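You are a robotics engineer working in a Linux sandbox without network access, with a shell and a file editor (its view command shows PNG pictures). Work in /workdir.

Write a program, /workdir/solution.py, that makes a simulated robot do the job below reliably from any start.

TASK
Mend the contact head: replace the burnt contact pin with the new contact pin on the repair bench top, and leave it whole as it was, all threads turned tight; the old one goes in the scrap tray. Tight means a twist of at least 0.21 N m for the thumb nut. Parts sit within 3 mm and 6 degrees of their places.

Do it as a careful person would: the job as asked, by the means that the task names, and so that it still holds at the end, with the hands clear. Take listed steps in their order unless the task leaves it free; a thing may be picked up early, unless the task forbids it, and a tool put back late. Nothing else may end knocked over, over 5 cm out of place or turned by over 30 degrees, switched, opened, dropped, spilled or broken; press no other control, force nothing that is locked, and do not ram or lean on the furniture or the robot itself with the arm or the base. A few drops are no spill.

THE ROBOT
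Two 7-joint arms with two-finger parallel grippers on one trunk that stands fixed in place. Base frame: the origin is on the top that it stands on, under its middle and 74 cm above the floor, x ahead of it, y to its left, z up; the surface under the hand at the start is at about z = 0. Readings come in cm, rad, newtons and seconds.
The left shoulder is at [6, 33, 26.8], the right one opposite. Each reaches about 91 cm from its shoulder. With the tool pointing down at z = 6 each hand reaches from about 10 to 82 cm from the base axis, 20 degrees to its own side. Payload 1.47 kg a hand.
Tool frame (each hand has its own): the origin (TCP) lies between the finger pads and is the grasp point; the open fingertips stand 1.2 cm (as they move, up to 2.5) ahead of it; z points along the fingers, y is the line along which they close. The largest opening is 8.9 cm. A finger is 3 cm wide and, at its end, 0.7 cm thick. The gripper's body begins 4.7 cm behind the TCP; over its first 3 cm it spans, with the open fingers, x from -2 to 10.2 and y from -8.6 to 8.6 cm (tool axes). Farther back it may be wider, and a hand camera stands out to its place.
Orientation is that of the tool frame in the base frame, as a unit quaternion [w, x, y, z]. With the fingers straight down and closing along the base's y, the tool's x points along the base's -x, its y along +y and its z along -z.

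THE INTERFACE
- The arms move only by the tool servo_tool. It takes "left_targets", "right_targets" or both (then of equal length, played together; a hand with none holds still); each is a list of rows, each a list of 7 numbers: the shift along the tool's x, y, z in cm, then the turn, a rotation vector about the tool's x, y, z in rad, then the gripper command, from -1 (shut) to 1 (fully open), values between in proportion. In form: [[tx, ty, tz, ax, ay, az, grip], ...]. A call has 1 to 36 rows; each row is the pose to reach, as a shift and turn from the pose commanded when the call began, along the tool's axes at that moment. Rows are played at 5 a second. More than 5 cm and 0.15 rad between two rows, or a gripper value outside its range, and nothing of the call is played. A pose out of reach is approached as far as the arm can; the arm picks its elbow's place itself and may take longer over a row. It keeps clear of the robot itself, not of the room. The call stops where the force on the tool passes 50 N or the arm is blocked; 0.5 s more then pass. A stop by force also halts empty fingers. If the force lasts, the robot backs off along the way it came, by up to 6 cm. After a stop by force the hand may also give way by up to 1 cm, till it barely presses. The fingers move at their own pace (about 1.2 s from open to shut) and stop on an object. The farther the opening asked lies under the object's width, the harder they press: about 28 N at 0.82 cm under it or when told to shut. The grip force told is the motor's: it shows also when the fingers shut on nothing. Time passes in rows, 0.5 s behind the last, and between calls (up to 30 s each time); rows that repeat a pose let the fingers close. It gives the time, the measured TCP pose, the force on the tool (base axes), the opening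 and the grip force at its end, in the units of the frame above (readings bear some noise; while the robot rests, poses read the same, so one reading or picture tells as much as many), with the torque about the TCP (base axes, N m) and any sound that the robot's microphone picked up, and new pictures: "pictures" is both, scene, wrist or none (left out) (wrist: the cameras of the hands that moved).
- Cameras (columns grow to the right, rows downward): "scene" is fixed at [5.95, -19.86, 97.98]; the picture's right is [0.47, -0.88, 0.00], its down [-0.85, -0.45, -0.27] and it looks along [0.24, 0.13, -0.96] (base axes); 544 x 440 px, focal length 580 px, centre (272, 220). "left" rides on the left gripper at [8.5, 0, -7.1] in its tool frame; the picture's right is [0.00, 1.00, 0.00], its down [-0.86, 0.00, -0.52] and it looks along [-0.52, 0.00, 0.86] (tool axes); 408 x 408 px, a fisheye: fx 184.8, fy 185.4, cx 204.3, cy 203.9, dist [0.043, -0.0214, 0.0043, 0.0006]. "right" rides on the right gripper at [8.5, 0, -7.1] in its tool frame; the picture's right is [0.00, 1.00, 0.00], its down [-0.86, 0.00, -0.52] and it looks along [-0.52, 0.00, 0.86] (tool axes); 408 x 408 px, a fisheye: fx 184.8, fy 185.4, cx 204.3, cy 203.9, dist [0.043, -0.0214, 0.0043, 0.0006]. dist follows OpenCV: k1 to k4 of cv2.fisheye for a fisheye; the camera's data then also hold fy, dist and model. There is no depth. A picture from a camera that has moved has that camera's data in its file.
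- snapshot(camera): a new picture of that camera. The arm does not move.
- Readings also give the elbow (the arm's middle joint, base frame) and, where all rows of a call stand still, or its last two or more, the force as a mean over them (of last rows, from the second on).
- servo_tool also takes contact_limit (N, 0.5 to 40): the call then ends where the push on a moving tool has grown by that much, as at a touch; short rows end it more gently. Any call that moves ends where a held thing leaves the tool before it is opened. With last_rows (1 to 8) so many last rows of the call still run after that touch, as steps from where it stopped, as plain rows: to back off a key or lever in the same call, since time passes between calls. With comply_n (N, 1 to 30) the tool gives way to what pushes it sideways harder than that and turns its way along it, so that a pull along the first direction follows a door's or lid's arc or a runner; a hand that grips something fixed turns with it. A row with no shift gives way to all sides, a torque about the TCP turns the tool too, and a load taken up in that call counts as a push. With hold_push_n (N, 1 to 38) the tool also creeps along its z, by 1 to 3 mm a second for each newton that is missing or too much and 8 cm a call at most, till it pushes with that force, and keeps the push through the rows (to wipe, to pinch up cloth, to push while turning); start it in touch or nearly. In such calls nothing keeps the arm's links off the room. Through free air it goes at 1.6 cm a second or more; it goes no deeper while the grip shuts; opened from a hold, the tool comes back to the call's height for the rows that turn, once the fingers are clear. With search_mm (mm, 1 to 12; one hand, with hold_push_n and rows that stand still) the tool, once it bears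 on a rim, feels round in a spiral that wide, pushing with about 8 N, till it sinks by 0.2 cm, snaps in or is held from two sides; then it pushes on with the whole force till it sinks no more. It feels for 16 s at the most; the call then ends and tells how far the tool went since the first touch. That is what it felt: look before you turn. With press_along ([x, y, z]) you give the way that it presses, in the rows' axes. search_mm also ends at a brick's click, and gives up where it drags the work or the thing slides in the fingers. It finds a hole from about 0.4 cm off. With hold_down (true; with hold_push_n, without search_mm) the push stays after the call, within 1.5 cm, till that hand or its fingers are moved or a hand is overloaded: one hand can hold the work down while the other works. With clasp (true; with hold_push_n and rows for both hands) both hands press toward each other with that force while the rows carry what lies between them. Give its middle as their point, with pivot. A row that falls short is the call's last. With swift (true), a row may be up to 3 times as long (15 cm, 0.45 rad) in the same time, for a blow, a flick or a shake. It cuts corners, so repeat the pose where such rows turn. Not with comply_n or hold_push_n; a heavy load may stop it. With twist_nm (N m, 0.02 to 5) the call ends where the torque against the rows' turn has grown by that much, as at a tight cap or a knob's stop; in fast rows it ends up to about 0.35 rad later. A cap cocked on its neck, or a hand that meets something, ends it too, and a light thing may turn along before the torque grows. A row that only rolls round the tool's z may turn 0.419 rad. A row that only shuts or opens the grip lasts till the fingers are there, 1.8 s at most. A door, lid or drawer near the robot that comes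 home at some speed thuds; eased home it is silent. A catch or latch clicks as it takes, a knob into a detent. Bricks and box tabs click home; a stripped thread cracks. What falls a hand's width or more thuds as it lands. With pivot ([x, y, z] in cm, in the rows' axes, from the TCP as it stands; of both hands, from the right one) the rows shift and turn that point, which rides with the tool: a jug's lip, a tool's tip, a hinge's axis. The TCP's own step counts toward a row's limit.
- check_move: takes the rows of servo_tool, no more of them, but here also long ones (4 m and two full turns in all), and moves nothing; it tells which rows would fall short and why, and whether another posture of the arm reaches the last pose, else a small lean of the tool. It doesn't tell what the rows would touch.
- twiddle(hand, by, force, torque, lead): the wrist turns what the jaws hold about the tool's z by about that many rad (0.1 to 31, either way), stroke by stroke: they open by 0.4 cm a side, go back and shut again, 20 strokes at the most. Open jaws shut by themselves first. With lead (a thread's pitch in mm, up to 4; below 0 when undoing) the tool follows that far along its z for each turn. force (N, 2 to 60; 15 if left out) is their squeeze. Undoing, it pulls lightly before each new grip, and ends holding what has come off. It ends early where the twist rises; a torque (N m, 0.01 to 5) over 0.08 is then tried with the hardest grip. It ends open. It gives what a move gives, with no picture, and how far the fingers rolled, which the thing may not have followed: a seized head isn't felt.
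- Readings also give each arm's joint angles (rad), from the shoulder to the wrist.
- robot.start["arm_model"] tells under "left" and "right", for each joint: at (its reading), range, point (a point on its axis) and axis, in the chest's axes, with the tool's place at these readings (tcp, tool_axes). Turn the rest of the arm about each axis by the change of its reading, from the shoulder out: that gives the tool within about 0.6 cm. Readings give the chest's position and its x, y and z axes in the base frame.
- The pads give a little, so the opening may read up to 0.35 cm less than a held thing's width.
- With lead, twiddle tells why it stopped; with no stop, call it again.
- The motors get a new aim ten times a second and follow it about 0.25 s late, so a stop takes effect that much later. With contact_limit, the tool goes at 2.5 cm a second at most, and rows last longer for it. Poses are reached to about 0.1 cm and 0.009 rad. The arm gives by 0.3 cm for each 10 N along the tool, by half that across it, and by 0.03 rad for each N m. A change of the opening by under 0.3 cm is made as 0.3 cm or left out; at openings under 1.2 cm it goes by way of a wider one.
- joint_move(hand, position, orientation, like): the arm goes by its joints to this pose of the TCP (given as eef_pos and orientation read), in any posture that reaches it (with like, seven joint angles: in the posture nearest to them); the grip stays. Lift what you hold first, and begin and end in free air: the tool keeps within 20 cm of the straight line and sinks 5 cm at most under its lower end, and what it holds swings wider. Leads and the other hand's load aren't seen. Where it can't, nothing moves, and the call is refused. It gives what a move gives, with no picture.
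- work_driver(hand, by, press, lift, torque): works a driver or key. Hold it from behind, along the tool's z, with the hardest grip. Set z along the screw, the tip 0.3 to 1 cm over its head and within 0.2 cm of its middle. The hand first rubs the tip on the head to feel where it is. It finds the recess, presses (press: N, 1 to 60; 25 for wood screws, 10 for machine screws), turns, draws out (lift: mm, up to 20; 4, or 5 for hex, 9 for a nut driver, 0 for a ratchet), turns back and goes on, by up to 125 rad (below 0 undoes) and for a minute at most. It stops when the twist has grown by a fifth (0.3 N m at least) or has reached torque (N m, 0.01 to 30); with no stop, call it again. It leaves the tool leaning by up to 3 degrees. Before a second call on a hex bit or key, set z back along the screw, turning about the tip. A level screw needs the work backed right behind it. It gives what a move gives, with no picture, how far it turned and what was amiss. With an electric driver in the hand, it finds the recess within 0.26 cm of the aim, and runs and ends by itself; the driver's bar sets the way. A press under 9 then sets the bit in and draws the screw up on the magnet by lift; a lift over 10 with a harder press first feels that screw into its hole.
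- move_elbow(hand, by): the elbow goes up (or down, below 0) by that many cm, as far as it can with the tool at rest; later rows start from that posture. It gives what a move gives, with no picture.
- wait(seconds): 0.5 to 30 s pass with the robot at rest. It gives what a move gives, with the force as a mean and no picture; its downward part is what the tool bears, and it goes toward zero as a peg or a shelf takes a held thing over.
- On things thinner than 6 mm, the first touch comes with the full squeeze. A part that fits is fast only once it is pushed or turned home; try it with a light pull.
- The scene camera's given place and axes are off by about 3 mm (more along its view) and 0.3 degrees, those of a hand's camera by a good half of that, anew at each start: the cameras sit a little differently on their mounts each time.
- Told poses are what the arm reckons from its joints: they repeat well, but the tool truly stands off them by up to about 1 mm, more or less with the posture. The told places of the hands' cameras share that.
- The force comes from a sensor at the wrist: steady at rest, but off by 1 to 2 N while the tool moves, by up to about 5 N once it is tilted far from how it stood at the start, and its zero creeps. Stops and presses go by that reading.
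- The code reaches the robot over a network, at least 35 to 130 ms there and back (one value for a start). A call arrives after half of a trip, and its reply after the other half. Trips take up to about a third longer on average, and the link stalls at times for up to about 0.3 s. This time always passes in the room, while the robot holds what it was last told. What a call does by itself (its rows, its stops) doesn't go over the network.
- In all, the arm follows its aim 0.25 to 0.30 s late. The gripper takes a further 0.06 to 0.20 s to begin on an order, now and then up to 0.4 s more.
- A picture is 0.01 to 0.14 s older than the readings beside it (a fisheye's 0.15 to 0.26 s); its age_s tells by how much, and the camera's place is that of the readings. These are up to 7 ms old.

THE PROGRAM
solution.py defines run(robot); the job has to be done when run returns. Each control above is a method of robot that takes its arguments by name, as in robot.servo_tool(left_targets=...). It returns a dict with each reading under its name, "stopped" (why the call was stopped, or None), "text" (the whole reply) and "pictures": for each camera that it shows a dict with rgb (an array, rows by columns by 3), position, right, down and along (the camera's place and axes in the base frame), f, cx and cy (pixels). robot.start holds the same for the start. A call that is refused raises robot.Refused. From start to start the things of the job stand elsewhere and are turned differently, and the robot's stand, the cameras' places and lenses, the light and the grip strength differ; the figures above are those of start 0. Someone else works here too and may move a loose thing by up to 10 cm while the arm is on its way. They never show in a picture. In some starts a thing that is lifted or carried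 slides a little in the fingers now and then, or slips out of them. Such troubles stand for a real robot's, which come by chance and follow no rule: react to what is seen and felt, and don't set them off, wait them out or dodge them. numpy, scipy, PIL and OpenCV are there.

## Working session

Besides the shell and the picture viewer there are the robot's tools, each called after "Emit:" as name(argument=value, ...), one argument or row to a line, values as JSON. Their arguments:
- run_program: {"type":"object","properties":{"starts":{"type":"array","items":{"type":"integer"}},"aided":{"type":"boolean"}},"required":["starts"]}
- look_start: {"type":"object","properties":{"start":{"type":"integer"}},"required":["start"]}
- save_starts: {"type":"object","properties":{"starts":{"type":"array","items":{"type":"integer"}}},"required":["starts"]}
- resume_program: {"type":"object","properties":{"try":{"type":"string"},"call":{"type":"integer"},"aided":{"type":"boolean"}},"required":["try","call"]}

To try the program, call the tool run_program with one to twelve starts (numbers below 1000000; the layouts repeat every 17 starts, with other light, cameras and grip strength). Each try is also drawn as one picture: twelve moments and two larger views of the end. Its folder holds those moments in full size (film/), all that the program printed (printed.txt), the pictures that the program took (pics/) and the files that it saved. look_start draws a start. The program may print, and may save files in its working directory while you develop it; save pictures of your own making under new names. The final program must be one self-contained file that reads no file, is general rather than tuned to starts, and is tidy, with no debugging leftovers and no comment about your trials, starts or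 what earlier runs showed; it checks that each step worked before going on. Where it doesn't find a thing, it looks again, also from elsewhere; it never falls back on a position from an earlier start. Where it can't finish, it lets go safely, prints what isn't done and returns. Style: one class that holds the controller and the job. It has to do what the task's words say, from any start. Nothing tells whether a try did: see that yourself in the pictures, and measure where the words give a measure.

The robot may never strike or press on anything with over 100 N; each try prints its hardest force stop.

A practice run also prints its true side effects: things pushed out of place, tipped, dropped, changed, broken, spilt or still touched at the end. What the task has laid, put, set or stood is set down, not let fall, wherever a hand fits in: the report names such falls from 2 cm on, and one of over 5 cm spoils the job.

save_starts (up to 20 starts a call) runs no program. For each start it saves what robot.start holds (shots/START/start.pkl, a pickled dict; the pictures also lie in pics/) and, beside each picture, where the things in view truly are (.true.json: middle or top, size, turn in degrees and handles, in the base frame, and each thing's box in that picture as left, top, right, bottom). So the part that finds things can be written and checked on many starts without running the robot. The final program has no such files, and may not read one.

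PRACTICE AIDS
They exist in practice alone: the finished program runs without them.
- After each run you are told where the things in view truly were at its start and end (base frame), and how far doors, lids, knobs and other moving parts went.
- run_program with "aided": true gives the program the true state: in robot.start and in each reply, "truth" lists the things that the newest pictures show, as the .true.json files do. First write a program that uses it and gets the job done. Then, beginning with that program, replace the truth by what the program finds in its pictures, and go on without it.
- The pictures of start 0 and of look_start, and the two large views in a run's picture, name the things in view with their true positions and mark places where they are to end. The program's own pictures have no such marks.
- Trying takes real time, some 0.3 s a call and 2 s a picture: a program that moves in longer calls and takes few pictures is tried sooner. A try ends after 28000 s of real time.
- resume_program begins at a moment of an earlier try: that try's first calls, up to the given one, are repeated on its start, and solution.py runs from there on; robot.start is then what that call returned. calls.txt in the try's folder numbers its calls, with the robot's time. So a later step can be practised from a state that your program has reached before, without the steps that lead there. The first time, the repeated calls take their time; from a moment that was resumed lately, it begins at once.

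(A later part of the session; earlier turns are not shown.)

Emit:
run_program(
  starts=[10,13,14,24,32,3,5,8,16,19,22,28],
  aided=true,
)

```text
start 10: the program ran to its end; ended at 1047 s after 655 calls; force stops 0; side effects: none; picture: runs/028_start10/film.png
truly, at the start (base frame, cm): contact pin middle [24.0, -15.8, 6.3], turned -45.0 degrees; contact pin middle [26.0, -17.8, 6.3], turned -45.0 degrees; contact pin middle [38.2, -14.9, 3.1], turned -25.0 degrees; guide bar middle [26.0, -17.8, 6.1], turned -45.0 degrees; clamp bar middle [26.0, -17.8, 7.0], turned -45.0 degrees; thumb nut middle [20.6, -12.4, 8.1], turned -45.0 degrees; thumb nut middle [31.4, -23.2, 8.1], turned -45.0 degrees; burnt contact pin middle [28.0, -19.8, 6.3], turned -45.0 degrees; scrap tray top [19.0, 4.8, 0.4], turned -45.0 degrees; leaflet middle [56.7, 2.1, 13.3], turned -44.0 degrees; contact head body middle [26.0, -17.8, 4.6], turned -45.0 degrees; scrap tray middle [19.0, 4.8, 1.3], turned -45.0 degrees
truly, at the end (base frame, cm): contact pin middle [24.1, -15.8, 6.3], turned -45.0 degrees; contact pin middle [26.0, -17.8, 6.3], turned -45.0 degrees; contact pin middle [28.0, -19.8, 6.3], turned -25.0 degrees; guide bar middle [26.1, -17.8, 6.1], turned -45.0 degrees; clamp bar middle [26.0, -17.8, 7.0], turned -45.0 degrees; thumb nut middle [20.7, -12.5, 8.1], turned 43.0 degrees; thumb nut middle [31.4, -23.2, 8.1], turned 5.0 degrees; burnt contact pin middle [19.1, 4.7, 3.5], turned 13.0 degrees; scrap tray top [19.0, 4.9, 0.4], turned -45.0 degrees; contact head body middle [26.0, -17.8, 4.6], turned -45.0 degrees; scrap tray middle [19.0, 4.9, 1.3], turned -45.0 degrees; leaflet middle [56.7, 2.1, 13.3], turned -44.0 degrees
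injected drop nut step 1 [29.85, -3.32, 2.38]
the nut slipped out of the fingers; trying again
the clamp bar slipped out of the fingers; trying again
injected drop burnt pin step 4 [28.11, -19.88, 15.79]
the burnt pin slipped out of the fingers; trying again
the contact head is mended
calls 655 checks 118 pics 90 clock 1047.3 real 1988

start 13: the program ran to its end; ended at 1173 s after 789 calls; force stops 0; side effects: none; picture: runs/028_start13/film.png
truly, at the start (base frame, cm): contact pin middle [20.8, 16.8, 6.3], turned -90.0 degrees; contact pin middle [20.8, 14.0, 6.3], turned -90.0 degrees; contact pin middle [23.6, -9.3, 3.1], turned -167.0 degrees; guide bar middle [20.8, 14.0, 6.1], turned -90.0 degrees; clamp bar middle [20.8, 14.0, 7.0], turned -90.0 degrees; thumb nut middle [20.8, 21.6, 8.1], turned -90.0 degrees; thumb nut middle [20.8, 6.4, 8.1], turned -90.0 degrees; burnt contact pin middle [20.8, 11.2, 6.3], turned -90.0 degrees; scrap tray top [31.8, 35.0, 0.4], turned -90.0 degrees; leaflet middle [55.3, 19.9, 13.3], turned -95.0 degrees; scrap tray middle [31.8, 35.0, 1.3], turned -90.0 degrees; contact head body middle [20.8, 14.0, 4.6], turned -90.0 degrees
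truly, at the end (base frame, cm): contact pin middle [20.8, 16.8, 6.3], turned -90.0 degrees; contact pin middle [20.8, 14.0, 6.3], turned -90.0 degrees; contact pin middle [20.8, 11.2, 6.3], turned -167.0 degrees; guide bar middle [20.8, 14.0, 6.1], turned -90.0 degrees; clamp bar middle [20.7, 14.0, 7.0], turned 90.0 degrees; thumb nut middle [20.8, 21.6, 8.1], turned 87.0 degrees; thumb nut middle [20.8, 6.4, 8.1], turned -99.0 degrees; burnt contact pin middle [31.8, 34.9, 3.5], turned -22.0 degrees; scrap tray top [31.8, 35.0, 0.4], turned -90.0 degrees; contact head body middle [20.8, 14.0, 4.6], turned -90.0 degrees; scrap tray middle [31.8, 35.0, 1.3], turned -90.0 degrees; leaflet middle [55.3, 19.9, 13.3], turned -95.0 degrees
injected drop clamp bar step 2 [37.26, -11.38, 14.59]
the clamp bar slipped out of the fingers; trying again
the guide bar slipped out of the fingers; trying again
injected drop clamp bar step 7 [32.46, -1.27, 14.65]
the clamp bar slipped out of the fingers; trying again
injected drop nut step 9 [33.01, 21.45, 14.7]
the nut slipped out of the fingers; trying again
the nut slipped out of the fingers; trying again
the contact head is mended
calls 789 checks 135 pics 119 clock 1172.9 real 2169

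start 14: the program ran to its end; ended at 929 s after 579 calls; force stops 0; side effects: none; picture: runs/028_start14/film.png
truly, at the start (base frame, cm): contact pin middle [24.0, -15.8, 6.3], turned -45.0 degrees; contact pin middle [26.0, -17.8, 6.3], turned -45.0 degrees; contact pin middle [35.2, -8.6, 3.1], turned 141.0 degrees; guide bar middle [26.0, -17.8, 6.1], turned -45.0 degrees; clamp bar middle [26.0, -17.8, 7.0], turned -45.0 degrees; thumb nut middle [20.6, -12.4, 8.1], turned -45.0 degrees; thumb nut middle [31.4, -23.2, 8.1], turned -45.0 degrees; burnt contact pin middle [28.0, -19.8, 6.3], turned -45.0 degrees; scrap tray top [19.0, 4.8, 0.4], turned -45.0 degrees; leaflet middle [56.8, 1.0, 13.3], turned -48.0 degrees; contact head body middle [26.0, -17.8, 4.6], turned -45.0 degrees; scrap tray middle [19.0, 4.8, 1.3], turned -45.0 degrees
truly, at the end (base frame, cm): contact pin middle [24.0, -15.8, 6.3], turned -44.0 degrees; contact pin middle [26.0, -17.7, 6.3], turned -45.0 degrees; contact pin middle [28.0, -19.7, 6.3], turned 118.0 degrees; guide bar middle [26.0, -17.7, 6.1], turned -45.0 degrees; clamp bar middle [26.1, -17.7, 7.0], turned -44.0 degrees; thumb nut middle [20.6, -12.4, 8.1], turned 77.0 degrees; thumb nut middle [31.4, -23.1, 8.1], turned 33.0 degrees; burnt contact pin middle [19.0, 4.9, 3.5], turned 0.0 degrees; scrap tray top [19.0, 4.8, 0.4], turned -45.0 degrees; contact head body middle [26.0, -17.7, 4.6], turned -45.0 degrees; scrap tray middle [19.0, 4.8, 1.3], turned -45.0 degrees; leaflet middle [56.8, 1.0, 13.3], turned -48.0 degrees
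injected drop guide bar step 3 [39.35, -18.98, 14.63]
the guide bar slipped out of the fingers; trying again
injected drop clamp bar step 7 [25.92, -17.65, 12.57]
the clamp bar slipped out of the fingers; trying again
the contact head is mended
calls 579 checks 102 pics 78 clock 928.9 real 1843

start 24: the program ran to its end; ended at 1031 s after 669 calls; force stops 0; side effects: none; picture: runs/028_start24/film.png
truly, at the start (base frame, cm): contact pin middle [17.0, -8.8, 6.3], turned -45.0 degrees; contact pin middle [18.9, -10.8, 6.3], turned -45.0 degrees; contact pin middle [33.0, -20.2, 3.1], turned 129.0 degrees; guide bar middle [18.9, -10.8, 6.1], turned -45.0 degrees; clamp bar middle [18.9, -10.8, 7.0], turned -45.0 degrees; thumb nut middle [13.6, -5.4, 8.1], turned -45.0 degrees; thumb nut middle [24.3, -16.1, 8.1], turned -45.0 degrees; burnt contact pin middle [20.9, -12.7, 6.3], turned -45.0 degrees; leaflet middle [44.1, 5.7, 13.3], turned -51.0 degrees; contact head body middle [18.9, -10.8, 4.6], turned -45.0 degrees
truly, at the end (base frame, cm): contact pin middle [16.7, -9.1, 6.3], turned -47.0 degrees; contact pin middle [18.6, -11.1, 6.3], turned -47.0 degrees; contact pin middle [20.5, -13.2, 6.3], turned -164.0 degrees; guide bar middle [18.7, -11.1, 6.1], turned -47.0 degrees; clamp bar middle [18.7, -11.1, 7.0], turned -47.0 degrees; thumb nut middle [13.5, -5.6, 8.1], turned 132.0 degrees; thumb nut middle [23.8, -16.7, 8.1], turned 65.0 degrees; burnt contact pin middle [11.9, 11.8, 3.5], turned -20.0 degrees; scrap tray top [11.9, 11.9, 0.4], turned -45.0 degrees; contact head body middle [18.7, -11.2, 4.6], turned -47.0 degrees; scrap tray middle [11.9, 11.9, 1.3], turned -45.0 degrees; leaflet middle [44.1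, 5.7, 13.3], turned -51.0 degrees
injected drop guide bar step 3 [18.88, -11.02, 12.64]
the guide bar slipped out of the fingers; trying again
injected drop burnt pin step 4 [12.06, 11.45, 13.98]
the burnt pin slipped out of the fingers; trying again
injected drop new pin step 5 [20.79, -13.03, 9.97]
the new pin slipped out of the fingers; trying again
the contact head is mended
calls 669 checks 126 pics 90 clock 1031.1 real 1959

start 32: the program ran to its end; ended at 652 s after 523 calls; force stops 0; side effects: ch nut1 on the floor; picture: runs/028_start32/film.png
truly, at the start (base frame, cm): contact pin middle [20.8, -3.2, 6.3], turned -90.0 degrees; contact pin middle [20.8, -6.0, 6.3], turned -90.0 degrees; contact pin middle [10.7, -13.5, 3.1], turned -143.0 degrees; guide bar middle [20.8, -6.0, 6.1], turned -90.0 degrees; clamp bar middle [20.8, -6.0, 7.0], turned -90.0 degrees; thumb nut middle [20.8, 1.6, 8.1], turned -90.0 degrees; thumb nut middle [20.8, -13.6, 8.1], turned -90.0 degrees; burnt contact pin middle [20.8, -8.8, 6.3], turned -90.0 degrees; scrap tray top [34.1, -12.9, 0.4], turned 91.0 degrees; leaflet middle [54.4, -11.0, 13.3], turned -89.0 degrees; scrap tray middle [34.1, -12.9, 1.3], turned 91.0 degrees; contact head body middle [20.8, -6.0, 4.6], turned -90.0 degrees
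truly, at the end (base frame, cm): contact pin middle [20.8, -3.3, 6.3], turned -90.0 degrees; contact pin middle [20.8, -6.1, 6.3], turned -90.0 degrees; contact pin middle [10.7, -13.5, 3.1], turned -143.0 degrees; guide bar middle [20.8, -6.1, 6.1], turned -90.0 degrees; clamp bar middle [20.8, -6.1, 7.0], turned -90.0 degrees; thumb nut middle [20.8, 1.5, 8.1], turned -90.0 degrees; burnt contact pin middle [20.9, -8.9, 6.3], turned -90.0 degrees; scrap tray top [35.1, -13.8, 0.4], turned 88.0 degrees; leaflet middle [54.4, -11.0, 13.3], turned -89.0 degrees; contact head body middle [20.8, -6.1, 4.6], turned -90.0 degrees; scrap tray middle [35.1, -13.8, 1.3], turned 88.0 degrees
injected drop nut step 0 [34.43, 1.31, 14.72]
the nut slipped out of the fingers; trying again
the nut is nowhere to be seen; trying the other arm
stopped: the nut is nowhere to be seen
not done: take off the nut; take off the nut; take off the clamp bar; take off the guide bar; put the burnt pin in the tray; fit the new pin; fit the guide bar; fit the clamp bar; screw the nut tight; screw the nut tight
calls 523 checks 179 pics 76 clock 652.0 real 1191

start 3: the program ran to its end; ended at 1108 s after 720 calls; force stops 0; side effects: none; picture: runs/028_start3/film.png
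truly, at the start (base frame, cm): contact pin middle [20.8, 16.8, 6.3], turned -90.0 degrees; contact pin middle [20.8, 14.0, 6.3], turned -90.0 degrees; contact pin middle [20.1, -9.5, 3.1], turned 131.0 degrees; guide bar middle [20.8, 14.0, 6.1], turned -90.0 degrees; clamp bar middle [20.8, 14.0, 7.0], turned -90.0 degrees; thumb nut middle [20.8, 21.6, 8.1], turned -90.0 degrees; thumb nut middle [20.8, 6.4, 8.1], turned -90.0 degrees; burnt contact pin middle [20.8, 11.2, 6.3], turned -90.0 degrees; scrap tray top [31.8, 35.0, 0.4], turned -90.0 degrees; leaflet middle [51.5, 16.1, 13.3], turned -98.0 degrees; contact head body middle [20.8, 14.0, 4.6], turned -90.0 degrees; scrap tray middle [31.8, 35.0, 1.3], turned -90.0 degrees
truly, at the end (base frame, cm): contact pin middle [20.8, 16.7, 6.3], turned -90.0 degrees; contact pin middle [20.8, 13.9, 6.3], turned -90.0 degrees; contact pin middle [20.8, 11.2, 6.3], turned 86.0 degrees; guide bar middle [20.8, 13.9, 6.1], turned -90.0 degrees; clamp bar middle [20.7, 13.9, 7.0], turned -90.0 degrees; thumb nut middle [20.7, 21.5, 8.1], turned 108.0 degrees; thumb nut middle [20.8, 6.3, 8.1], turned -30.0 degrees; burnt contact pin middle [31.7, 35.0, 3.5], turned -18.0 degrees; scrap tray top [31.8, 35.0, 0.4], turned -90.0 degrees; contact head body middle [20.7, 13.9, 4.6], turned -90.0 degrees; scrap tray middle [31.8, 35.0, 1.3], turned -90.0 degrees; leaflet middle [51.5, 16.1, 13.3], turned -98.0 degrees
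injected drop guide bar step 3 [33.62, 42.86, 14.66]
the guide bar slipped out of the fingers; trying again
injected drop burnt pin step 4 [28.38, 19.3, 18.16]
the burnt pin slipped out of the fingers; trying again
injected drop clamp bar step 7 [24.96, -4.32, 14.62]
the clamp bar slipped out of the fingers; trying again
the contact head is mended
calls 720 checks 137 pics 99 clock 1108.3 real 2146

start 5: the program ran to its end; ended at 980 s after 628 calls; force stops 0; side effects: none; picture: runs/028_start5/film.png
truly, at the start (base frame, cm): contact pin middle [24.0, -15.8, 6.3], turned -45.0 degrees; contact pin middle [26.0, -17.8, 6.3], turned -45.0 degrees; contact pin middle [40.8, -25.9, 3.1], turned -115.0 degrees; guide bar middle [26.0, -17.8, 6.1], turned -45.0 degrees; clamp bar middle [26.0, -17.8, 7.0], turned -45.0 degrees; thumb nut middle [20.6, -12.4, 8.1], turned -45.0 degrees; thumb nut middle [31.4, -23.2, 8.1], turned -45.0 degrees; burnt contact pin middle [28.0, -19.8, 6.3], turned -45.0 degrees; scrap tray top [19.0, 4.8, 0.4], turned -45.0 degrees; leaflet middle [54.2, -1.0, 13.3], turned -53.0 degrees; contact head body middle [26.0, -17.8, 4.6], turned -45.0 degrees; scrap tray middle [19.0, 4.8, 1.3], turned -45.0 degrees
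truly, at the end (base frame, cm): contact pin middle [24.1, -16.1, 6.3], turned -45.0 degrees; contact pin middle [26.0, -18.0, 6.3], turned -45.0 degrees; contact pin middle [28.0, -20.0, 6.3], turned 167.0 degrees; guide bar middle [26.1, -18.0, 6.1], turned -45.0 degrees; clamp bar middle [26.0, -18.0, 7.0], turned -45.0 degrees; thumb nut middle [20.7, -12.6, 8.1], turned -2.0 degrees; thumb nut middle [31.4, -23.4, 8.1], turned 3.0 degrees; burnt contact pin middle [18.8, 4.7, 3.5], turned 8.0 degrees; scrap tray top [19.0, 4.8, 0.4], turned -45.0 degrees; contact head body middle [26.0, -18.0, 4.6], turned -45.0 degrees; scrap tray middle [19.0, 4.8, 1.3], turned -45.0 degrees; leaflet middle [54.2, -1.0, 13.3], turned -53.0 degrees
injected drop new pin step 5 [30.79, -20.79, 17.74]
the new pin slipped out of the fingers; trying again
the contact head is mended
calls 628 checks 102 pics 90 clock 980.0 real 1969

start 8: the program ran to its end; ended at 1911 s after 1279 calls; force stops 0; side effects: none; picture: runs/028_start8/film.png
truly, at the start (base frame, cm): contact pin middle [15.8, 11.8, 6.3], turned -90.0 degrees; contact pin middle [15.8, 9.0, 6.3], turned -90.0 degrees; contact pin middle [23.5, -22.7, 3.1], turned 78.0 degrees; guide bar middle [15.8, 9.0, 6.1], turned -90.0 degrees; clamp bar middle [15.8, 9.0, 7.0], turned -90.0 degrees; thumb nut middle [15.8, 16.6, 8.1], turned -90.0 degrees; thumb nut middle [15.8, 1.4, 8.1], turned -90.0 degrees; burnt contact pin middle [15.8, 6.2, 6.3], turned -90.0 degrees; scrap tray top [26.8, 30.0, 0.4], turned -90.0 degrees; leaflet middle [52.1, 1.2, 13.3], turned -90.0 degrees; scrap tray middle [26.8, 30.0, 1.3], turned -90.0 degrees; contact head body middle [15.8, 9.0, 4.6], turned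 -90.0 degrees
truly, at the end (base frame, cm): contact pin middle [15.8, 11.9, 6.3], turned -90.0 degrees; contact pin middle [15.8, 9.1, 6.3], turned -90.0 degrees; contact pin middle [23.6, 3.1, 0.8], turned -26.0 degrees; guide bar middle [15.7, -19.5, 0.5], turned -79.0 degrees; clamp bar middle [38.3, 34.7, 0.4], turned -87.0 degrees; thumb nut middle [29.3, 15.2, 0.8], turned -96.0 degrees; thumb nut middle [34.3, -2.6, 0.8], turned 146.0 degrees; contact head body middle [15.8, 9.1, 4.6], turned -90.0 degrees; leaflet middle [52.1, 1.2, 13.3], turned -90.0 degrees; scrap tray middle [26.8, 30.0, 1.3], turned -90.0 degrees
injected drop nut step 0 [29.25, 1.49, 14.68]
the nut slipped out of the fingers; trying again
injected drop guide bar step 3 [15.84, -20.81, 10.21]
the guide bar slipped out of the fingers; trying again
injected drop new pin step 5 [22.72, -19.21, 17.77]
the new pin slipped out of the fingers; trying again
the new pin slipped out of the fingers; trying again
the new pin slipped out of the fingers; trying again
the new pin slipped out of the fingers; trying again
the new pin cannot be set upright; trying the other arm
the new pin slipped out of the fingers; trying again
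the new pin slipped out of the fingers; trying again
the fingers met something over the new pin; trying again
the fingers met something over the new pin; trying again
stopped: the new pin cannot be handled
not done: fit the new pin; fit the guide bar; fit the clamp bar; screw the nut tight; screw the nut tight
calls 1279 checks 330 pics 159 clock 1910.8 real 2970

start 16: the program ran to its end; ended at 1054 s after 675 calls; force stops 0; side effects: none; picture: runs/028_start16/film.png
truly, at the start (base frame, cm): contact pin middle [20.8, -3.2, 6.3], turned -90.0 degrees; contact pin middle [20.8, -6.0, 6.3], turned -90.0 degrees; contact pin middle [27.8, -36.6, 3.1], turned 114.0 degrees; guide bar middle [20.8, -6.0, 6.1], turned -90.0 degrees; clamp bar middle [20.8, -6.0, 7.0], turned -90.0 degrees; thumb nut middle [20.8, 1.6, 8.1], turned -90.0 degrees; thumb nut middle [20.8, -13.6, 8.1], turned -90.0 degrees; burnt contact pin middle [20.8, -8.8, 6.3], turned -90.0 degrees; scrap tray top [36.6, -12.7, 0.4], turned -117.0 degrees; leaflet middle [56.9, -0.7, 13.3], turned -92.0 degrees; scrap tray middle [36.6, -12.7, 1.3], turned -117.0 degrees; contact head body middle [20.8, -6.0, 4.6], turned -90.0 degrees
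truly, at the end (base frame, cm): contact pin middle [20.8, -3.2, 6.3], turned -90.0 degrees; contact pin middle [20.8, -6.0, 6.3], turned -90.0 degrees; contact pin middle [20.8, -8.8, 6.3], turned 115.0 degrees; guide bar middle [20.9, -5.9, 6.1], turned -90.0 degrees; clamp bar middle [20.8, -5.9, 7.0], turned -90.0 degrees; thumb nut middle [20.8, 1.6, 8.1], turned -1.0 degrees; thumb nut middle [20.8, -13.6, 8.1], turned 21.0 degrees; burnt contact pin middle [36.7, -12.6, 3.5], turned -112.0 degrees; scrap tray top [36.6, -12.7, 0.4], turned -117.0 degrees; contact head body middle [20.8, -6.0, 4.6], turned -90.0 degrees; scrap tray middle [36.6, -12.7, 1.3], turned -117.0 degrees; leaflet middle [56.9, -0.7, 13.3], turned -92.0 degrees
injected drop nut step 1 [21.33, 3.87, 14.68]
the nut slipped out of the fingers; trying again
the nut is caught; trying again
injected drop new pin step 5 [29.7, -28.25, 17.77]
the new pin slipped out of the fingers; trying again
injected drop guide bar step 6 [19.97, 11.44, 14.64]
the guide bar slipped out of the fingers; trying again
the contact head is mended
calls 675 checks 126 pics 87 clock 1054.1 real 1958

start 19: the program ran to its end; ended at 1029 s after 620 calls; force stops 0; side effects: none; picture: runs/028_start19/film.png
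truly, at the start (base frame, cm): contact pin middle [20.8, 16.8, 6.3], turned -90.0 degrees; contact pin middle [20.8, 14.0, 6.3], turned -90.0 degrees; contact pin middle [19.0, -16.0, 3.1], turned 9.0 degrees; guide bar middle [20.8, 14.0, 6.1], turned -90.0 degrees; clamp bar middle [20.8, 14.0, 7.0], turned -90.0 degrees; thumb nut middle [20.8, 21.6, 8.1], turned -90.0 degrees; thumb nut middle [20.8, 6.4, 8.1], turned -90.0 degrees; burnt contact pin middle [20.8, 11.2, 6.3], turned -90.0 degrees; scrap tray top [31.8, 35.0, 0.4], turned -90.0 degrees; leaflet middle [56.1, 21.9, 13.3], turned -91.0 degrees; scrap tray middle [31.8, 35.0, 1.3], turned -90.0 degrees; contact head body middle [20.8, 14.0, 4.6], turned -90.0 degrees
truly, at the end (base frame, cm): contact pin middle [20.7, 16.7, 6.3], turned -90.0 degrees; contact pin middle [20.7, 14.0, 6.3], turned -90.0 degrees; contact pin middle [20.7, 11.2, 6.3], turned 122.0 degrees; guide bar middle [20.7, 13.9, 6.1], turned -90.0 degrees; clamp bar middle [20.7, 14.0, 7.0], turned -90.0 degrees; thumb nut middle [20.7, 21.6, 8.1], turned -11.0 degrees; thumb nut middle [20.7, 6.4, 8.1], turned -28.0 degrees; burnt contact pin middle [32.6, 36.8, 1.2], turned -21.0 degrees; scrap tray top [31.8, 35.1, 0.4], turned -90.0 degrees; contact head body middle [20.7, 14.0, 4.6], turned -90.0 degrees; scrap tray middle [31.8, 35.1, 1.3], turned -90.0 degrees; leaflet middle [56.1, 21.9, 13.3], turned -91.0 degrees
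injected drop burnt pin step 4 [31.76, 34.82, 18.2]
the burnt pin slipped out of the fingers; trying again
injected drop guide bar step 6 [31.74, 26.71, 14.6]
the guide bar slipped out of the fingers; trying again
the contact head is mended
calls 620 checks 110 pics 87 clock 1028.6 real 2065

start 22: the program ran to its end; ended at 1224 s after 772 calls; force stops 0; side effects: none; picture: runs/028_start22/film.png
truly, at the start (base frame, cm): contact pin middle [24.0, -15.8, 6.3], turned -45.0 degrees; contact pin middle [26.0, -17.8, 6.3], turned -45.0 degrees; contact pin middle [40.8, -25.9, 3.1], turned -115.0 degrees; guide bar middle [26.0, -17.8, 6.1], turned -45.0 degrees; clamp bar middle [26.0, -17.8, 7.0], turned -45.0 degrees; thumb nut middle [20.6, -12.4, 8.1], turned -45.0 degrees; thumb nut middle [31.4, -23.2, 8.1], turned -45.0 degrees; burnt contact pin middle [28.0, -19.8, 6.3], turned -45.0 degrees; scrap tray top [19.0, 4.8, 0.4], turned -45.0 degrees; leaflet middle [54.2, -1.0, 13.3], turned -53.0 degrees; contact head body middle [26.0, -17.8, 4.6], turned -45.0 degrees; scrap tray middle [19.0, 4.8, 1.3], turned -45.0 degrees
truly, at the end (base frame, cm): contact pin middle [23.9, -16.0, 6.3], turned -45.0 degrees; contact pin middle [25.9, -18.0, 6.3], turned -45.0 degrees; contact pin middle [27.9, -20.0, 6.3], turned -27.0 degrees; guide bar middle [25.9, -18.0, 6.1], turned -45.0 degrees; clamp bar middle [25.9, -17.9, 7.0], turned -45.0 degrees; thumb nut middle [20.5, -12.6, 8.1], turned -57.0 degrees; thumb nut middle [31.3, -23.4, 8.1], turned -164.0 degrees; burnt contact pin middle [19.4, 4.5, 1.2], turned -113.0 degrees; scrap tray top [19.1, 4.6, 0.4], turned -44.0 degrees; contact head body middle [25.9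, -18.0, 4.6], turned -45.0 degrees; scrap tray middle [19.1, 4.6, 1.3], turned -44.0 degrees; leaflet middle [54.2, -1.0, 13.3], turned -53.0 degrees
injected drop nut step 1 [29.57, -3.68, 12.33]
the nut slipped out of the fingers; trying again
the nut slipped out of the fingers; trying again
injected drop burnt pin step 4 [18.84, 4.46, 14.17]
the burnt pin slipped out of the fingers; trying again
the jaws missed the burnt pin; trying again
injected drop nut step 8 [35.48, -30.17, 14.63]
the nut slipped out of the fingers; trying again
the contact head is mended
calls 772 checks 148 pics 105 clock 1224.1 real 2321

start 28: the program ran to its end; ended at 1040 s after 1344 calls; force stops 0; side effects: none; picture: runs/028_start28/film.png
truly, at the start (base frame, cm): contact pin middle [17.0, -8.8, 6.3], turned -45.0 degrees; contact pin middle [18.9, -10.8, 6.3], turned -45.0 degrees; contact pin middle [29.2, -25.2, 3.1], turned -7.0 degrees; guide bar middle [18.9, -10.8, 6.1], turned -45.0 degrees; clamp bar middle [18.9, -10.8, 7.0], turned -45.0 degrees; thumb nut middle [13.6, -5.4, 8.1], turned -45.0 degrees; thumb nut middle [24.3, -16.1, 8.1], turned -45.0 degrees; burnt contact pin middle [20.9, -12.7, 6.3], turned -45.0 degrees; scrap tray top [11.9, 11.9, 0.4], turned -45.0 degrees; leaflet middle [43.6, 0.0, 13.3], turned -31.0 degrees; contact head body middle [18.9, -10.8, 4.6], turned -45.0 degrees
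truly, at the end (base frame, cm): contact pin middle [17.0, -8.8, 6.3], turned -48.0 degrees; contact pin middle [19.0, -10.8, 6.3], turned -45.0 degrees; contact pin middle [21.0, -12.8, 6.3], turned 32.0 degrees; guide bar middle [19.0, -10.8, 6.1], turned -45.0 degrees; clamp bar middle [19.0, -10.8, 7.0], turned -45.0 degrees; thumb nut middle [41.5, -41.3, 0.8], turned -9.0 degrees; thumb nut middle [30.8, -28.9, 1.5], turned -57.0 degrees; burnt contact pin middle [12.0, 11.9, 3.5], turned -31.0 degrees; scrap tray top [11.9, 11.9, 0.4], turned -45.0 degrees; contact head body middle [19.0, -10.8, 4.6], turned -45.0 degrees; leaflet middle [43.6, 0.0, 13.3], turned -31.0 degrees
the nut slipped out of the fingers; trying again
injected drop nut step 1 [24.6, -9.49, 14.79]
the nut slipped out of the fingers; trying again
injected drop guide bar step 3 [28.86, -13.01, 14.68]
the guide bar slipped out of the fingers; trying again
injected drop guide bar step 6 [41.91, -29.57, 14.67]
the guide bar slipped out of the fingers; trying again
stopped: the arm cannot get to a free place for the nut
not done: screw the nut tight; screw the nut tight
calls 1344 checks 852 pics 85 clock 1040.2 real 2337
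```

```bash
cd /workdir && cat dev/tr.sh; grep -n "carry\|!!\|grasp \|INJ\|> park\|> fetch\|located\|TRUE contact" runs/028_start8/trace.txt | sed -n '/carry new pin/,$p' | cut -c1-170 | head -120
```

```text
#!/bin/bash
# tr.sh RUN from-pattern [lines]
awk -v pat="$2" '$0~pat{p=1} p' /workdir/runs/$1/trace.txt | sed -E 's/\(1 is at the shoulder\)//; s/short by[^;]*;//; s/ Tz [-0-9.]*//; s/row [0-9]+ \((left|right) hand\): changed by as much as was asked/TOUCH/; s/^ +/ /' | awk '/check_move/{n++; last=$0; next} {if(n){print "   [" n " checks] " substr(last,1,110); n=0} print}' | grep -v "${4:-zzzz}" | cut -c1-170 | head -${3:-60}
324:> carry new pin
326:      grasp [0. 0. 0.] heading -90 cost 0.0 True awk 0.3
344:         INJECTED DROP new pin
346:      !! the new pin slipped out of the fingers
353:         TRUE contact pin [23.6, -18.8, 0.8] 0 95 [-0.7, 2.3]
364:      located [23.51 -21.80 1.03|yaw -90.6 tilt 94.3]
366:      grasp [ 0.49 -1.    0.  ] heading -91 cost 4.7 False awk 0.5
381:  > park new pin
393:           TRUE contact pin [32.8, -20.3, 0.8] 0 95 [-0.4, 2.1]
397:           TRUE contact pin [15.8, 11.9, 6.3] 0 0 [3.2, 9.4]
398:           TRUE contact pin [15.8, 9.1, 6.3] 0 0 [3.2, 9.4]
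407:        located [29.68 -20.05 1.02|yaw 175.9 tilt 94.3]
409:      grasp [ 0.   0.5 -2.5] heading -4 cost 4.1 False awk 0.3
423:  > park new pin
443:           TRUE contact pin [36.6, -18.8, 0.8] 0 95 [-0.5, 2.2]
454:        located [33.47 -18.60 1.03|yaw 177.0 tilt 94.3]
456:      grasp [ 0.   -0.75 -2.5 ] heading 177 cost 6.7 False awk 0.7
470:  > park new pin
482:           TRUE contact pin [33.4, -15.6, 0.8] 0 95 [-0.5, 2.2]
494:        located [33.09 -18.56 1.02|yaw -94.2 tilt 94.3]
496:      grasp [-0.49  1.    0.  ] heading 86 cost 2.5 False awk 0.5
510:  > park new pin
526:           TRUE contact pin [34.6, -13.5, 3.1] 0 0 [0.0, 6.2]
530:           TRUE contact pin [15.8, 11.9, 6.3] 0 0 [3.2, 9.4]
531:           TRUE contact pin [15.8, 9.1, 6.3] 0 0 [3.2, 9.4]
536:        located [34.54 -13.42 0.01|yaw -42.6 tilt 0.0]
538:      grasp [0. 0. 0.] heading 158 cost 0.0 True awk 0.3
556:      !! the new pin slipped out of the fingers
563:         TRUE contact pin [20.4, -3.5, 0.8] 0 95 [-0.7, 2.4]
575:      located [23.22 -3.98 1.03|yaw -10.9 tilt 94.3]
577:      grasp [ 0.   0.5 -2.5] heading 169 cost 4.1 False awk 2.1
592:  > park new pin
605:           TRUE contact pin [35.5, 8.3, 0.8] 0 95 [-0.7, 2.4]
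618:        located [33.40 6.18 1.05|yaw -134.9 tilt 94.3]
620:      grasp [ 0.  -0.5 -2.5] heading -135 cost 6.4 False awk 0.4
634:  > park new pin
646:           TRUE contact pin [34.9, 9.0, 0.8] 0 95 [-0.7, 2.4]
650:           TRUE contact pin [15.8, 11.9, 6.3] 0 0 [3.2, 9.4]
651:           TRUE contact pin [15.8, 9.1, 6.3] 0 0 [3.2, 9.4]
661:        located [32.73 6.90 1.05|yaw -137.2 tilt 94.3]
663:      grasp [ 0.   1.  -2.5] heading 43 cost 5.2 False awk 1.1
677:  > park new pin
680:    !! the new pin slipped out of the fingers
689:         TRUE contact pin [33.2, 2.0, 0.8] 0 95 [-0.5, 2.2]
701:      located [32.36 -0.94 1.04|yaw -105.5 tilt 94.3]
703:      grasp [ 0.   -0.75  0.  ] heading 74 cost 3.4 False awk 0.7
717:  > park new pin
721:    !! the new pin slipped out of the fingers
730:         TRUE contact pin [36.1, 9.6, 0.8] 0 95 [-0.6, 2.3]
743:      located [34.02 7.34 1.05|yaw -132.8 tilt 94.3]
745:      grasp [ 0.  -0.5 -2.5] heading -133 cost 6.4 False awk 0.7
759:  > park new pin
771:           TRUE contact pin [35.6, 9.8, 0.8] 0 95 [-0.5, 2.2]
775:           TRUE contact pin [15.8, 11.9, 6.3] 0 0 [3.2, 9.4]
776:           TRUE contact pin [15.8, 9.1, 6.3] 0 0 [3.2, 9.4]
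785:        located [34.85 6.93 1.04|yaw -104.2 tilt 94.3]
787:      grasp [ 0.   1.  -2.5] heading 76 cost 5.2 False awk 1.3
801:  > park new pin
813:           TRUE contact pin [37.0, 15.8, 0.8] 0 95 [-0.5, 2.2]
825:        located [36.73 12.78 1.02|yaw -95.8 tilt 94.3]
827:      grasp [ 1.08 -1.   -2.5 ] heading 84 cost 10.2 False awk 22.8
842:  > park new pin
854:           TRUE contact pin [34.2, 7.8, 0.8] 0 95 [-0.6, 2.2]
867:        located [31.98 5.73 1.03|yaw -135.9 tilt 94.3]
869:      grasp [ 0.   0.5 -2.5] heading 44 cost 4.1 False awk 0.7
884:  > park new pin
896:           TRUE contact pin [34.9, 8.3, 0.8] 0 95 [-0.5, 2.2]
900:           TRUE contact pin [15.8, 11.9, 6.3] 0 0 [3.2, 9.4]
901:           TRUE contact pin [15.8, 9.1, 6.3] 0 0 [3.2, 9.4]
911:        located [32.66 6.33 1.03|yaw -138.0 tilt 94.3]
913:      grasp [ 0.   0.  -2.5] heading -138 cost 6.3 False awk 0.3
927:  > park new pin
951:        located [32.11 5.81 1.04|yaw -135.8 tilt 94.3]
953:      grasp [ 0.   0.5 -2.5] heading 44 cost 4.1 False awk 0.4
967:  > park new pin
991:        located [32.54 6.34 1.05|yaw -137.5 tilt 94.3]
992:  > fetch new pin
998:    > carry new pin
1015:          located [32.36 6.37 1.07|yaw -137.6 tilt 94.3]
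1017:          grasp [ 0.    0.75 -2.5 ] heading 42 cost 4.5 False awk 0.6
1031:      > park new pin
1033:        !! the new pin slipped out of the fingers
1040:             TRUE contact pin [21.2, -2.1, 0.8] 0 95 [-0.7, 2.3]
1053:          located [18.11 -1.57 1.03|yaw 169.7 tilt 94.3]
1055:          grasp [ 0.   -1.25  0.  ] heading -10 cost 4.6 False awk 1.8
1069:      > park new pin
1081:               TRUE contact pin [31.1, 7.4, 0.8] 0 95 [-0.7, 2.4]
1094:            located [29.25 4.94 1.05|yaw -124.4 tilt 94.3]
1102:      grasp [0.   0.75 0.  ] heading 56 cost 3.4 False awk 0.6
1117:  > park new pin
1119:    !! the new pin slipped out of the fingers
1126:         TRUE contact pin [23.6, 3.1, 0.8] 0 95 [-0.7, 2.3]
1130:         TRUE contact pin [15.8, 11.9, 6.3] 0 0 [3.2, 9.4]
1131:         TRUE contact pin [15.8, 9.1, 6.3] 0 0 [3.2, 9.4]
1141:      located [22.74 0.24 1.06|yaw -106.9 tilt 94.3]
1143:      grasp [ 0.49 -1.    0.  ] heading 73 cost 6.4 False awk 21.6
1154:    !! the fingers met something over the new pin
1175:      located [22.68 0.34 1.18|yaw -101.6 tilt 97.6]
1177:      grasp [-0.49  1.    0.  ] heading -107 cost 8.6 False awk 20.7
1187:    !! the fingers met something over the new pin
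1188:  !! the new pin cannot be handled
```

```bash
cd /workdir && tac runs/028_start28/trace.txt | sed '/> carry nut/q' | tac | awk '{k=$0; sub(/#[0-9]+/,"",k); gsub(/[0-9.]+/,"",k); if(k!=p) print; p=k}' | cut -c1-200 | head -90
```

```text
> carry nut
  > reach_round nut
      grasp [-0.49 -0.75  0.  ] heading -148 cost 2.8 False awk 0.4
    #619 927 servo 35 [32.54, -34.43, 14.93] F [-0.3, 0.1, 0.0] Tz 0.03 gap 4.53 0.1 J5-7 -0.4 1.0 2.86 
    #620 929 servo 4 [32.57, -34.41, 14.93] F [2.1, -0.7, -0.8] Tz 0.14 gap 4.53 0.0 J5-7 -0.5 0.7 2.62 
      #623 PIC 83
      fit nut [34.59 -33.12 1.40|yaw -148.2 tilt 90.0] 0.94
    #624 935 servo 16 [32.55, -34.43, 6.99] F [1.8, -0.8, -1.1] Tz 0.14 gap 4.53 0.0 J5-7 -1.3 0.4 2.93 
      #626 PIC 84
      fit nut [34.62 -33.12 1.38|yaw -147.6 tilt 90.0] 0.81
    #627 937 servo 1 [32.57, -34.44, 6.68] F [1.9, -0.1, -1.0] Tz 0.12 gap 4.53 0.2 J5-7 -1.3 0.4 2.92 
    #628 939 servo 7 [32.59, -34.36, 3.52] F [1.9, -0.4, -0.7] Tz 0.13 gap 4.53 0.0 J5-7 -1.3 -0.2 3.00 
  #630 942 servo 3 [32.62, -34.4, 2.92] F [2.2, -0.4, 0.2] Tz 0.13 gap 2.91 28.1 J5-7 -1.1 -0.3 2.84 
  > draw_off nut
    #631 944 servo 5 [32.63, -34.39, 4.36] F [1.9, -0.4, -1.5] Tz 0.13 gap 2.91 27.8 J5-7 -1.2 -0.1 2.90 
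  > park nut
    #632 check_move t: (row 1: the arm would meet the robot's body; short by 2.8 cm and 0.0 rad; another posture of the arm reaches the last pose)
    !! the arm cannot get to a free place for the nut
> withdraw
  > park nut
    #987 check_move t: (row 1: the arm would meet the robot's body; short by 2.8 cm and 0.0 rad; another posture of the arm reaches the last pose)
    !! the arm cannot get to a free place for the nut
  #1342 1036 servo 15 [32.61, -34.44, 2.92] F [2.2, -0.7, -0.2] Tz 0.09 gap 2.91 27.6 J5-7 -1.0 -0.2 2.71  row 7 (right hand): changed by as much as was asked
  #1343 1038 servo 3 [32.61, -34.44, 2.92] F [2.0, -0.4, -1.0] Tz 0.12 gap 4.23 0.1 J5-7 -1.0 -0.2 2.71 
  #1344 1040 servo 7 [32.62, -34.4, 19.99] F [1.7, -0.1, -1.0] Tz 0.08 gap 4.23 0.2 J5-7 -0.7 1.0 2.87 
```

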